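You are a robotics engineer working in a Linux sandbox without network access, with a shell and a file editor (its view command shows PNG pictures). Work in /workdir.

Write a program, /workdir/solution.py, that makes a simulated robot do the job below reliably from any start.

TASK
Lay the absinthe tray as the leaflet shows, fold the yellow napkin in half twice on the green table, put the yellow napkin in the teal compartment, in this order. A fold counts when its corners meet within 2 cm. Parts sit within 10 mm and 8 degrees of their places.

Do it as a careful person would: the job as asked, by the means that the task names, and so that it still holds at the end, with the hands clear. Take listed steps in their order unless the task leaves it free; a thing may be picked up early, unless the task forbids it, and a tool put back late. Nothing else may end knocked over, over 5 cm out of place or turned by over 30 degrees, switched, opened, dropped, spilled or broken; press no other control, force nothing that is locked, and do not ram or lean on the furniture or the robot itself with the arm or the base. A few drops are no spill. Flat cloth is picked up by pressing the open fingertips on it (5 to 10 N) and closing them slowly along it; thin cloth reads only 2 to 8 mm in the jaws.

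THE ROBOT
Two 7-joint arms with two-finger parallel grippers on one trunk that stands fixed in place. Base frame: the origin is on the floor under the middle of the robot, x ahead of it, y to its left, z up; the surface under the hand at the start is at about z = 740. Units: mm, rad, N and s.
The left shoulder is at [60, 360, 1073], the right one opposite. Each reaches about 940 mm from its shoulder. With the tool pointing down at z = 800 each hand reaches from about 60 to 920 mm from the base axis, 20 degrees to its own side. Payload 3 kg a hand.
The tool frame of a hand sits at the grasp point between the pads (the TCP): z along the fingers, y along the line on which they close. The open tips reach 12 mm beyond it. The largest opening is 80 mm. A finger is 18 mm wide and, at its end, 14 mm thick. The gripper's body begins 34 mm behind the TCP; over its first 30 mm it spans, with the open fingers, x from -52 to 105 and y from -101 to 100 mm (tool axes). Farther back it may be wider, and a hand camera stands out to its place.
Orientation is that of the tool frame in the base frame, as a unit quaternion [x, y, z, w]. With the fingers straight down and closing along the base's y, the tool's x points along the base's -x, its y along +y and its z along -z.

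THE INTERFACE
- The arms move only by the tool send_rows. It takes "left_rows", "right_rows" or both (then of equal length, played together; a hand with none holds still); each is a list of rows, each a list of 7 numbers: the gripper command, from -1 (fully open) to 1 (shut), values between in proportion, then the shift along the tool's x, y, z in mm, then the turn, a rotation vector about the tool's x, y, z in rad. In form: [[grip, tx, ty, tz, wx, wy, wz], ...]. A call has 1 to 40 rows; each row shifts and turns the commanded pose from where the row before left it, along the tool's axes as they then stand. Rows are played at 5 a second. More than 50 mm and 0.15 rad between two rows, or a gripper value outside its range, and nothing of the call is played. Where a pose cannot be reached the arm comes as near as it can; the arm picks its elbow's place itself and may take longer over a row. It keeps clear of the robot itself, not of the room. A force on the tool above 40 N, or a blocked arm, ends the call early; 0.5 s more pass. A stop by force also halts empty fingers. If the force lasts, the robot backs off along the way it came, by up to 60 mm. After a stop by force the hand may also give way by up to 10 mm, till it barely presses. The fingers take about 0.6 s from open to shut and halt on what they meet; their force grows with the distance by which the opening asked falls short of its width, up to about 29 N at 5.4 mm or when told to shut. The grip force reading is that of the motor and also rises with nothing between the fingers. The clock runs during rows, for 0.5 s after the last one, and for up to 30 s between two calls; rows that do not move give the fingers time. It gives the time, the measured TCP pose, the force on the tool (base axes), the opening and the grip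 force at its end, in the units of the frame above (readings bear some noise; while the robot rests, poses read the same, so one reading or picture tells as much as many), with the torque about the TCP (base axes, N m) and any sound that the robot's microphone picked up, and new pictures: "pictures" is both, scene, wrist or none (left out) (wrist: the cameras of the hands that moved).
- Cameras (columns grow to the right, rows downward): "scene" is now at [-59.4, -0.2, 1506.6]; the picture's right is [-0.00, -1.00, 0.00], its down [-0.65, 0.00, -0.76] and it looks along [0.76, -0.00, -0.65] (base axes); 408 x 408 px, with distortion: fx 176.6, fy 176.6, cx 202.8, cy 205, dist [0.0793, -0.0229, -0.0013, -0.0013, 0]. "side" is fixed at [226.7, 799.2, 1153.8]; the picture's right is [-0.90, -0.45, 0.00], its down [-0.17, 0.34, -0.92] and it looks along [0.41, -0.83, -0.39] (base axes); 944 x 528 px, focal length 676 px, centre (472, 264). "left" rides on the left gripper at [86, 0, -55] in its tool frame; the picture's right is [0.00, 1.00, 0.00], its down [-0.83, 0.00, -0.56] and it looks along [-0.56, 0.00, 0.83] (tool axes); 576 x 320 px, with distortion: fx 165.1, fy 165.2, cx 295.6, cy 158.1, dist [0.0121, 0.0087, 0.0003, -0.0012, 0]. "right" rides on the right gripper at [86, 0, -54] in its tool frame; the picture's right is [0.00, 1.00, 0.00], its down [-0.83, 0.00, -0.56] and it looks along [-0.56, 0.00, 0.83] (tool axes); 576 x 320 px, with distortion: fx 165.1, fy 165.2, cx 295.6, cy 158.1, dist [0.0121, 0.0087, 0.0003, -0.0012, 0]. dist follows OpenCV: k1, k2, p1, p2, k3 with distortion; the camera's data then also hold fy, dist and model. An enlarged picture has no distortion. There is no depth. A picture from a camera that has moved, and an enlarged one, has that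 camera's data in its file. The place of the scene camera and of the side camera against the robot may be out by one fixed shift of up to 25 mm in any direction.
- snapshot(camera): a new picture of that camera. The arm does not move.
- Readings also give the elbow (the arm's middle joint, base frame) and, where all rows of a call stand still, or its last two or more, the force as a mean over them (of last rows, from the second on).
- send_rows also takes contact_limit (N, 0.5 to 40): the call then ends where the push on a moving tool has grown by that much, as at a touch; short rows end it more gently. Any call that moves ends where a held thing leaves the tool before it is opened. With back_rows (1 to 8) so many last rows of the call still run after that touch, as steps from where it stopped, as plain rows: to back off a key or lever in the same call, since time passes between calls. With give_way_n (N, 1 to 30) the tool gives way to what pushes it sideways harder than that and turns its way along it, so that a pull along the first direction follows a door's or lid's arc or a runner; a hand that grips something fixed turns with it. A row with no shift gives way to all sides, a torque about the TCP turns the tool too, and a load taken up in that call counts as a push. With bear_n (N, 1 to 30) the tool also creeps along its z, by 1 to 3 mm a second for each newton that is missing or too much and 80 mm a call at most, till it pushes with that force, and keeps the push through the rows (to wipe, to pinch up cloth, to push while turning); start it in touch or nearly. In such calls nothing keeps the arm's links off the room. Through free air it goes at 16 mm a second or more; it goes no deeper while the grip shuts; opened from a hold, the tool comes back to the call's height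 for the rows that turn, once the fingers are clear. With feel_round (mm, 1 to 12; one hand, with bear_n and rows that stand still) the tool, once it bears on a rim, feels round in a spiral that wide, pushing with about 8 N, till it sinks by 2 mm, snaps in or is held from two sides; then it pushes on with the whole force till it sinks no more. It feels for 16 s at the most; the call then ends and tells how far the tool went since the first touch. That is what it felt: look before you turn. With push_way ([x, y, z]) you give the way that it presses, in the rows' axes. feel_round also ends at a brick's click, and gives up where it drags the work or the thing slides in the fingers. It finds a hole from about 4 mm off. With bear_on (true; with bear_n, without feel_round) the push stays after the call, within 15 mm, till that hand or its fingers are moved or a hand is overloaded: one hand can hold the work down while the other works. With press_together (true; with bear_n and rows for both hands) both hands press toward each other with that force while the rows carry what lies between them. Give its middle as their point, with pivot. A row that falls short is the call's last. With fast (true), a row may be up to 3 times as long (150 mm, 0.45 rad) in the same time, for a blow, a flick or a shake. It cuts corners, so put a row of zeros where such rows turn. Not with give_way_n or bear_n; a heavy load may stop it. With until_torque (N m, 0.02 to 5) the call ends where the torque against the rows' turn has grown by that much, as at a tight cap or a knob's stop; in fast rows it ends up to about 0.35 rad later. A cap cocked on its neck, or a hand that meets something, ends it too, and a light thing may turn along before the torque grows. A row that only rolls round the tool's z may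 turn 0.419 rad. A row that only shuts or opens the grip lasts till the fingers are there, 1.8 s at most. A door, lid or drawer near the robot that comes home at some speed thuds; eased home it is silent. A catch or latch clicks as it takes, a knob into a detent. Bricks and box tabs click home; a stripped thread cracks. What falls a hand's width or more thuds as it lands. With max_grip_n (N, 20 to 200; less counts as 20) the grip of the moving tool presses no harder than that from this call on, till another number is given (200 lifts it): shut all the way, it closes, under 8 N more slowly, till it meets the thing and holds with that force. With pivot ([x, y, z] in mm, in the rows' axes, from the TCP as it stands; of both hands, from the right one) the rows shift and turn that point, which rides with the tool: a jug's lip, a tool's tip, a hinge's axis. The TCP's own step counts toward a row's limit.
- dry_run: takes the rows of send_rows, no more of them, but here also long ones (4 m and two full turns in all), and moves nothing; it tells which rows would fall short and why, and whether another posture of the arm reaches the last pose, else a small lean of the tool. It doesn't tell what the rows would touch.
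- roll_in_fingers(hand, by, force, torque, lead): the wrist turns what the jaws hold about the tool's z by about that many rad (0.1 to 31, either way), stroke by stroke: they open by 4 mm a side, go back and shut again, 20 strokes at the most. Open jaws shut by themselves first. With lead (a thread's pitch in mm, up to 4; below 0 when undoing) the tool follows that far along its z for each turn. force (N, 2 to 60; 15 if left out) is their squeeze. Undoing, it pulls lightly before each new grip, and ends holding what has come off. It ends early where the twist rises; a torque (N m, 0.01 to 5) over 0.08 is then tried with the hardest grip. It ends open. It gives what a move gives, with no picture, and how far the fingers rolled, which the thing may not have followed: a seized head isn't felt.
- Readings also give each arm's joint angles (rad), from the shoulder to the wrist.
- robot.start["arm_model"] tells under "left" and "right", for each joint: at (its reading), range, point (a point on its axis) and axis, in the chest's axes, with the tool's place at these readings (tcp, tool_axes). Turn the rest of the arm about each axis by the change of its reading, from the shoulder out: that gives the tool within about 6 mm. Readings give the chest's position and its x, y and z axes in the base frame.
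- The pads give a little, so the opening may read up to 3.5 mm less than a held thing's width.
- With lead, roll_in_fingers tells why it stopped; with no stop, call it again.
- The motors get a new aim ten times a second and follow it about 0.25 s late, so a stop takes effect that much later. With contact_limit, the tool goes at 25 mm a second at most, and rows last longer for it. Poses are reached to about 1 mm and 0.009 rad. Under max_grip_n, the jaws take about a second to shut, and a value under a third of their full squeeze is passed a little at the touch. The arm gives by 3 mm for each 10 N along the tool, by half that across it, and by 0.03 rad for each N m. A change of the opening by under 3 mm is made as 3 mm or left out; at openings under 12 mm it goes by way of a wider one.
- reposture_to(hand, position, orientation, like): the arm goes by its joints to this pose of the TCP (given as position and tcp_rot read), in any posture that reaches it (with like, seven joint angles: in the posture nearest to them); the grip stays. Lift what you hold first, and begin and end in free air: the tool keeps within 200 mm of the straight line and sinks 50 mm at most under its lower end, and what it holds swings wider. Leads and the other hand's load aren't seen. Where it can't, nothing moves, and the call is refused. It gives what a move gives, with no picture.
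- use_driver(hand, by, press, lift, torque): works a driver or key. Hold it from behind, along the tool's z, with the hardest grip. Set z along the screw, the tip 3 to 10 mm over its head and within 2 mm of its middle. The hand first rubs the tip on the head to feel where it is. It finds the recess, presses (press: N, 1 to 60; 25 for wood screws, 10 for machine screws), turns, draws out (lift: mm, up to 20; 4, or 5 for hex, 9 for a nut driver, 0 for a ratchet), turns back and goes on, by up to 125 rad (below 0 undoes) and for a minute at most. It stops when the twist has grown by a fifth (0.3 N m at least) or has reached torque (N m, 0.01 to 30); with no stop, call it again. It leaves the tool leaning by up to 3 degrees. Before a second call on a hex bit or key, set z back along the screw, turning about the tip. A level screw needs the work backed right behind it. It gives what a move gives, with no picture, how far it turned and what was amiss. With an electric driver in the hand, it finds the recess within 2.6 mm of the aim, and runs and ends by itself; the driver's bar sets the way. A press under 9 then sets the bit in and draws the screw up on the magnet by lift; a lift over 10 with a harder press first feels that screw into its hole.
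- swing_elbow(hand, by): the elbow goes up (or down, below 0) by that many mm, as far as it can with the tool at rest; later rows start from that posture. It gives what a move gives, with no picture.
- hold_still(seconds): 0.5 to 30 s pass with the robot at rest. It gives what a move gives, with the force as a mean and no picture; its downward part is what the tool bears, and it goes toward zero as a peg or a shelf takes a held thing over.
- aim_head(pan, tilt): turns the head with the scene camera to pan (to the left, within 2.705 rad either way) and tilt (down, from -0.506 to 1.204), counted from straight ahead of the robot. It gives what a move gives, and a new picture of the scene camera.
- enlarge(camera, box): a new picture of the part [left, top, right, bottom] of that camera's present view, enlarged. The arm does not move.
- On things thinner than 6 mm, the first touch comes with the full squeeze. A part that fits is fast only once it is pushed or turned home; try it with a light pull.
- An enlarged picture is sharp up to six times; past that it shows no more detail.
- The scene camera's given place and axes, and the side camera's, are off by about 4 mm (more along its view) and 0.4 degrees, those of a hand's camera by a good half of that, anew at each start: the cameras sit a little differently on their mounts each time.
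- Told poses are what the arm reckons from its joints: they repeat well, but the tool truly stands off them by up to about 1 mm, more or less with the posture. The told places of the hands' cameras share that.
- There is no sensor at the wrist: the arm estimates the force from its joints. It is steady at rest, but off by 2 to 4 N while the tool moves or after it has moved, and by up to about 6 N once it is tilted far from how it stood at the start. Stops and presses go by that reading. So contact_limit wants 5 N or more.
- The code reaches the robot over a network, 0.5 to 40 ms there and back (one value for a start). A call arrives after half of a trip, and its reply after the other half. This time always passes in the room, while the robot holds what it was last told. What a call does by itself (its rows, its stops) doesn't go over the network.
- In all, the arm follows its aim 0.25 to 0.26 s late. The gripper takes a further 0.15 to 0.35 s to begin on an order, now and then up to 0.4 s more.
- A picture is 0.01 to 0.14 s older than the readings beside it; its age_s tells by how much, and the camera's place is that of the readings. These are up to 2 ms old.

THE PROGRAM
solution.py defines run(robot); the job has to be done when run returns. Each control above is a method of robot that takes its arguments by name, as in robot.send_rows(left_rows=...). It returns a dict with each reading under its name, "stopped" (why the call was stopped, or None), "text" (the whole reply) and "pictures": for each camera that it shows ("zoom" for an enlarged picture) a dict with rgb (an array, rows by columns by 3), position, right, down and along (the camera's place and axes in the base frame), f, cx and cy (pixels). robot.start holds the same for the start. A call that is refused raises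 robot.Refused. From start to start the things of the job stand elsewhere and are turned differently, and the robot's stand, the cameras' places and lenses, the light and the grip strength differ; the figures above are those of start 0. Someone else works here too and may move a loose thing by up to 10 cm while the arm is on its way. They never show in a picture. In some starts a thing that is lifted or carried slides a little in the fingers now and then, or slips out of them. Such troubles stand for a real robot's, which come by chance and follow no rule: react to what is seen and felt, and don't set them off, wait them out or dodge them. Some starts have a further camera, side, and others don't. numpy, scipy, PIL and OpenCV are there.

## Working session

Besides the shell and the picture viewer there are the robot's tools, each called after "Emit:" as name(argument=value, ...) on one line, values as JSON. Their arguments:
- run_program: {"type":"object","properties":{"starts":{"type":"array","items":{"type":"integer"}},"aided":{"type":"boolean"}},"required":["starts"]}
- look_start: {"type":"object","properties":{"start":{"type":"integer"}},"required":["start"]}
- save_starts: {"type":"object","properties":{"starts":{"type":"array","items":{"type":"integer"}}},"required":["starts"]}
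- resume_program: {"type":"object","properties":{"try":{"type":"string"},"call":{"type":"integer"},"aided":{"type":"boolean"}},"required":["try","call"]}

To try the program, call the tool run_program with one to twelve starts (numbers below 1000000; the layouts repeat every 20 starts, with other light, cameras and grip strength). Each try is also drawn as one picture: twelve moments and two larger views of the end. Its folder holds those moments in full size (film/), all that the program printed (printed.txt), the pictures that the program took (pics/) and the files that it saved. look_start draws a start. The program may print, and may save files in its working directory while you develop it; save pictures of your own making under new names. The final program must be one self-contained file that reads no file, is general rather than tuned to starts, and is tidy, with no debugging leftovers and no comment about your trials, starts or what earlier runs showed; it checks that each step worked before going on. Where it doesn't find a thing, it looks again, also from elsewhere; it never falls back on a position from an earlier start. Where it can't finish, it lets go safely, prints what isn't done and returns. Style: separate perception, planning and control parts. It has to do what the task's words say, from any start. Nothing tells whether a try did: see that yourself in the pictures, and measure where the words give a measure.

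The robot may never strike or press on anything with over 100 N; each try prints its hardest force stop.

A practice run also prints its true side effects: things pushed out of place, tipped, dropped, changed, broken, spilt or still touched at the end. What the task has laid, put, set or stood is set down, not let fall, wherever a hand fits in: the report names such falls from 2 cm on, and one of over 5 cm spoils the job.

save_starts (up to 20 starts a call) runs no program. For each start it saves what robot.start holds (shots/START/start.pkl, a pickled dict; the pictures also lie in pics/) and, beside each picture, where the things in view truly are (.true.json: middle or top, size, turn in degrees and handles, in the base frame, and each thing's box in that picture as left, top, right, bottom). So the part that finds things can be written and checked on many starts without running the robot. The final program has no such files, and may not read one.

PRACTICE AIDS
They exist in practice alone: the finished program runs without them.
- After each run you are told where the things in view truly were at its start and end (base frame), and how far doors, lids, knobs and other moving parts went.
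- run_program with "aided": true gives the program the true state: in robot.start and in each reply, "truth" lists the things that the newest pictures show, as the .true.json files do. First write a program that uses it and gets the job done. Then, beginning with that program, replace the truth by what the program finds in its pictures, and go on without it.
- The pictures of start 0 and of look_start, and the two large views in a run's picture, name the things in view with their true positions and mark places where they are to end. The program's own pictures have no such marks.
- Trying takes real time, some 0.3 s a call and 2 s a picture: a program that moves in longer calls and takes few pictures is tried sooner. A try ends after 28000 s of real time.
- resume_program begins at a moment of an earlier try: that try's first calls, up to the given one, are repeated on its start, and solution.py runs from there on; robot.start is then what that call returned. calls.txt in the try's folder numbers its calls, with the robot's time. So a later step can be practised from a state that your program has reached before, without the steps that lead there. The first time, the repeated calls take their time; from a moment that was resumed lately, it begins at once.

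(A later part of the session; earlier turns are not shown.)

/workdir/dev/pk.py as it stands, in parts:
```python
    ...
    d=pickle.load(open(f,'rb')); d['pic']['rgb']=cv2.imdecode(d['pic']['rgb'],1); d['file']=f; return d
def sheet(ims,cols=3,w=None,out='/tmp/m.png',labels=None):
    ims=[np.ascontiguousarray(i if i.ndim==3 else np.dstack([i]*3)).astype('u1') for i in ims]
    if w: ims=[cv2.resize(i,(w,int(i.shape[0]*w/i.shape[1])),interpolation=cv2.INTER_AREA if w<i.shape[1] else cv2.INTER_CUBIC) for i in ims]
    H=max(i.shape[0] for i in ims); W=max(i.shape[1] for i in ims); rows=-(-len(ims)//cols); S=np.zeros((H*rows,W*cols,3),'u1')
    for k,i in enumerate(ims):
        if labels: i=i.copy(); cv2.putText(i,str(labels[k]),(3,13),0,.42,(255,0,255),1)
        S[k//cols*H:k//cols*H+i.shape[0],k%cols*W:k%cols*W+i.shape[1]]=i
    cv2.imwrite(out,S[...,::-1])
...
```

View /workdir/runs/094_start1035/film.png

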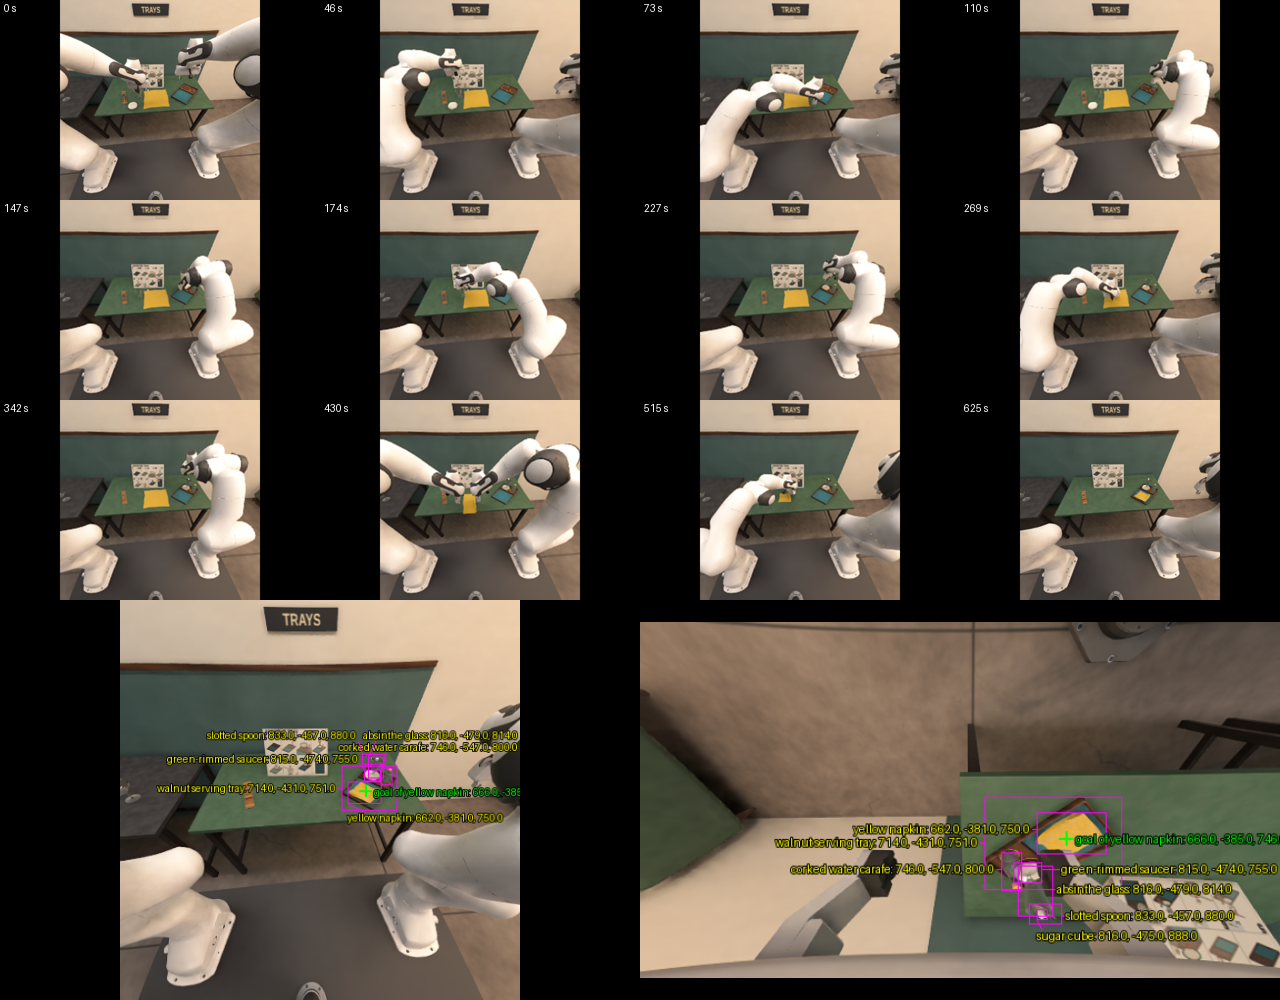

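View /workdir/runs/094_start1032/film.png

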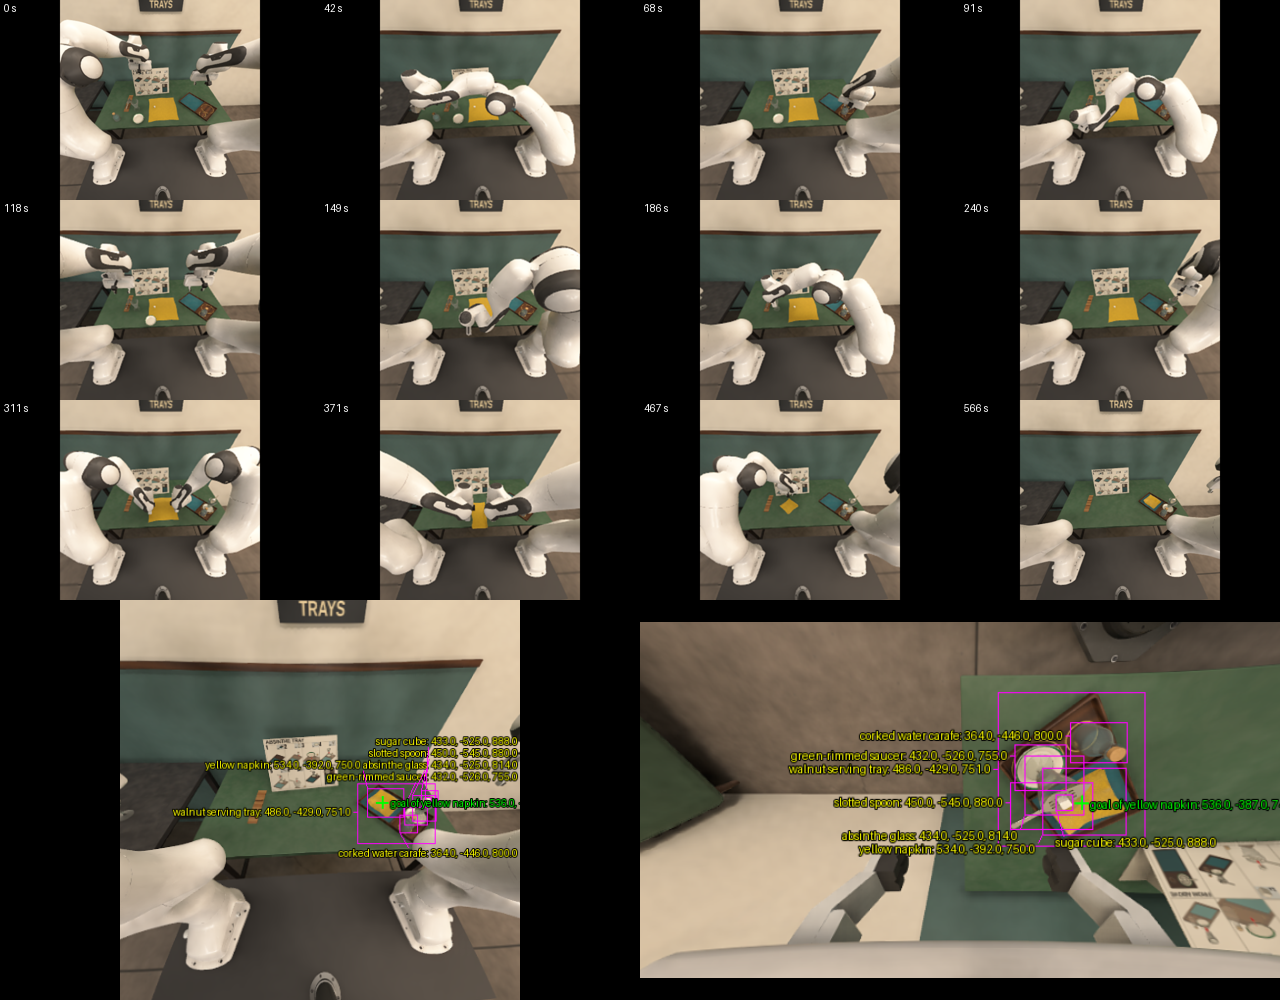

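```bash
cd /workdir && head -3 runs/094_start1035/calls.txt | cut -c1-250; grep -n -i "stop\|left the\|thud" runs/094_start1035/calls.txt runs/094_start1032/calls.txt | cut -c1-260; grep -n "enlarge" runs/094_start1035/calls.txt | cut -c1-60 | head -50 | xargs -d'\n' -n4 echo; ls runs/094_start1035/pics | head -5; ls runs/094_start1035/film
python3 - <<'E'
import glob,cv2,numpy as np
T=[]
for r in sorted(glob.glob('runs/094_*')):
    P=sorted(glob.glob(r+'/pics/*zoom*.png')) or sorted(glob.glob(r+'/pics/*.png'))
    im=cv2.imread(P[-2]); im=cv2.resize(im,(420,int(420*im.shape[0]/im.shape[1]))); cv2.putText(im,r[-4:],(5,20),0,.7,(255,255,255),2); T.append(im)
h=min(t.shape[0] for t in T); cv2.imwrite('/tmp/m.png',np.vstack([np.hstack([t[:h] for t in T[i:i+3]]) for i in range(0,12,3)]))
E
```

```text
1 1.1 s send_rows
2 3.0 s send_rows
3 3.0 s enlarge
3:3 3.0 s enlarge 4:4 3.0 s enlarge 5:5 3.1 s enlarge 6:6 3.1 s enlarge
8:8 5.4 s enlarge 9:9 5.4 s enlarge 11:11 7.8 s enlarge 12:12 7.9 s enlarge
16:16 33.1 s enlarge 19:19 46.0 s enlarge 21:21 47.4 s enlarge 37:37 91.8 s enlarge
39:39 93.2 s enlarge 46:46 111.0 s enlarge 52:52 122.4 s enlarge 55:55 131.7 s enlarge
57:57 133.1 s enlarge 63:63 146.8 s enlarge 69:69 155.3 s enlarge 71:71 161.7 s enlarge
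73:73 163.1 s enlarge 85:85 188.8 s enlarge 86:86 188.8 s enlarge 87:87 188.8 s enlarge
88:88 188.8 s enlarge 90:90 190.4 s enlarge 91:91 190.4 s enlarge 93:93 191.9 s enlarge
94:94 192.0 s enlarge 99:99 208.5 s enlarge 101:101 209.9 s enlarge 108:108 228.6 s enlarge
114:114 239.7 s enlarge 117:117 254.7 s enlarge 119:119 256.2 s enlarge 125:125 265.8 s enlarge
134:134 290.2 s enlarge 136:136 291.6 s enlarge 142:142 303.3 s enlarge 143:143 303.5 s enlarge
149:149 312.4 s enlarge 151:151 319.1 s enlarge 153:153 320.6 s enlarge 159:159 333.0 s enlarge
165:165 341.6 s enlarge 171:171 357.9 s enlarge 173:173 360.5 s enlarge 178:178 372.9 s enlarge
179:179 372.9 s enlarge 196:196 418.7 s enlarge
000_left.json
000_left.png
000_right.json
000_right.png
000_scene.json
00_0s.png
01_46s.png
02_73s.png
03_110s.png
04_147s.png
05_174s.png
06_227s.png
07_269s.png
08_342s.png
09_430s.png
10_515s.png
11_625s.png
```

View /tmp/m.png

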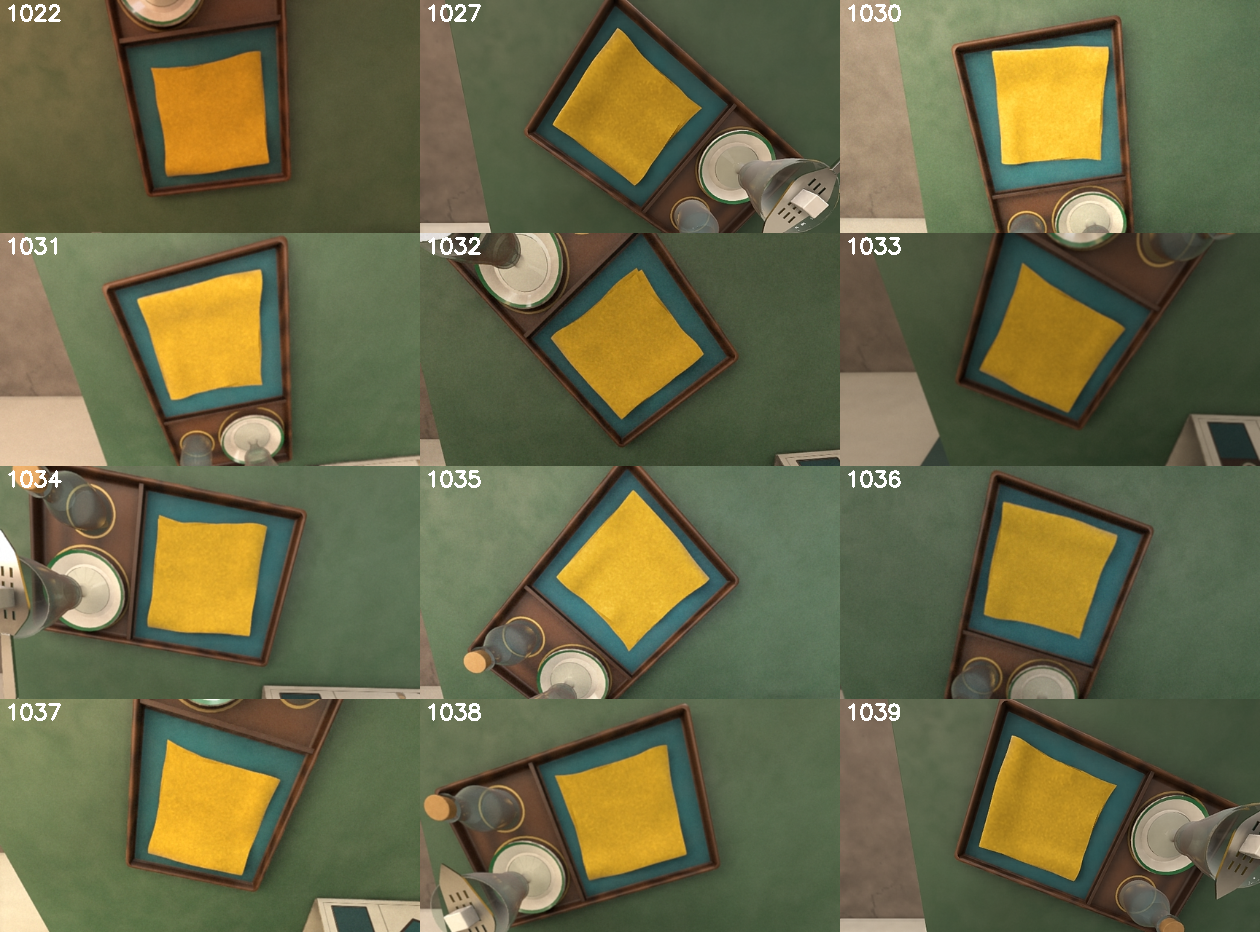

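```bash
cd /workdir && ls runs/094_start1035/pics | grep png | sed -n 22,44p | xargs; python3 - <<'E'
import glob,cv2,numpy as np
P=sorted(glob.glob('runs/094_start1035/pics/*zoom*.png'))
T=[]
for p in (P[18],P[19],P[20],P[29],P[30],P[31]):
    im=cv2.resize(cv2.imread(p),(420,233)); cv2.putText(im,p.split('/')[-1],(5,20),0,.6,(255,255,255),2); T.append(im)
cv2.imwrite('/tmp/m2.png',np.vstack([np.hstack(T[:3]),np.hstack(T[3:])]))
E
cmp solution.py runs/094_start1022/solution.py && echo "final file = the one tried"; python3 -m py_compile solution.py && echo compiles; grep -n -i -E "open\(|pickle|imwrite|truth|DEV\b|trial|earlier|debug|todo|start [0-9]" solution.py; grep -n "print(" solution.py; awk 'length>100' solution.py | wc -l
```

```text
078_zoom.png 085_zoom.png 087_zoom.png 089_zoom.png 104_zoom.png 105_zoom.png 106_zoom.png 107_zoom.png 109_zoom.png 110_zoom.png 112_zoom.png 113_zoom.png 120_zoom.png 122_zoom.png 130_zoom.png 137_zoom.png 141_zoom.png 143_zoom.png 149_zoom.png 160_zoom.png 162_zoom.png 168_zoom.png 169_zoom.png
final file = the one tried
compiles
1447:                print(f'Looking again: {trouble}')
1902:        print(f"Not done: {', '.join(step[0] for step in steps)} ({reason})")
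0
```

View /tmp/m2.png

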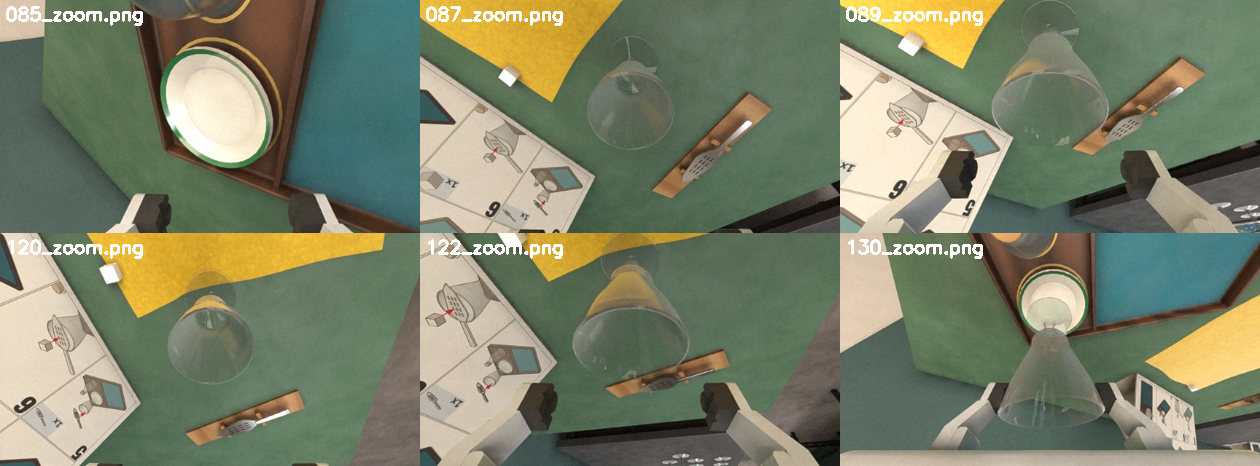

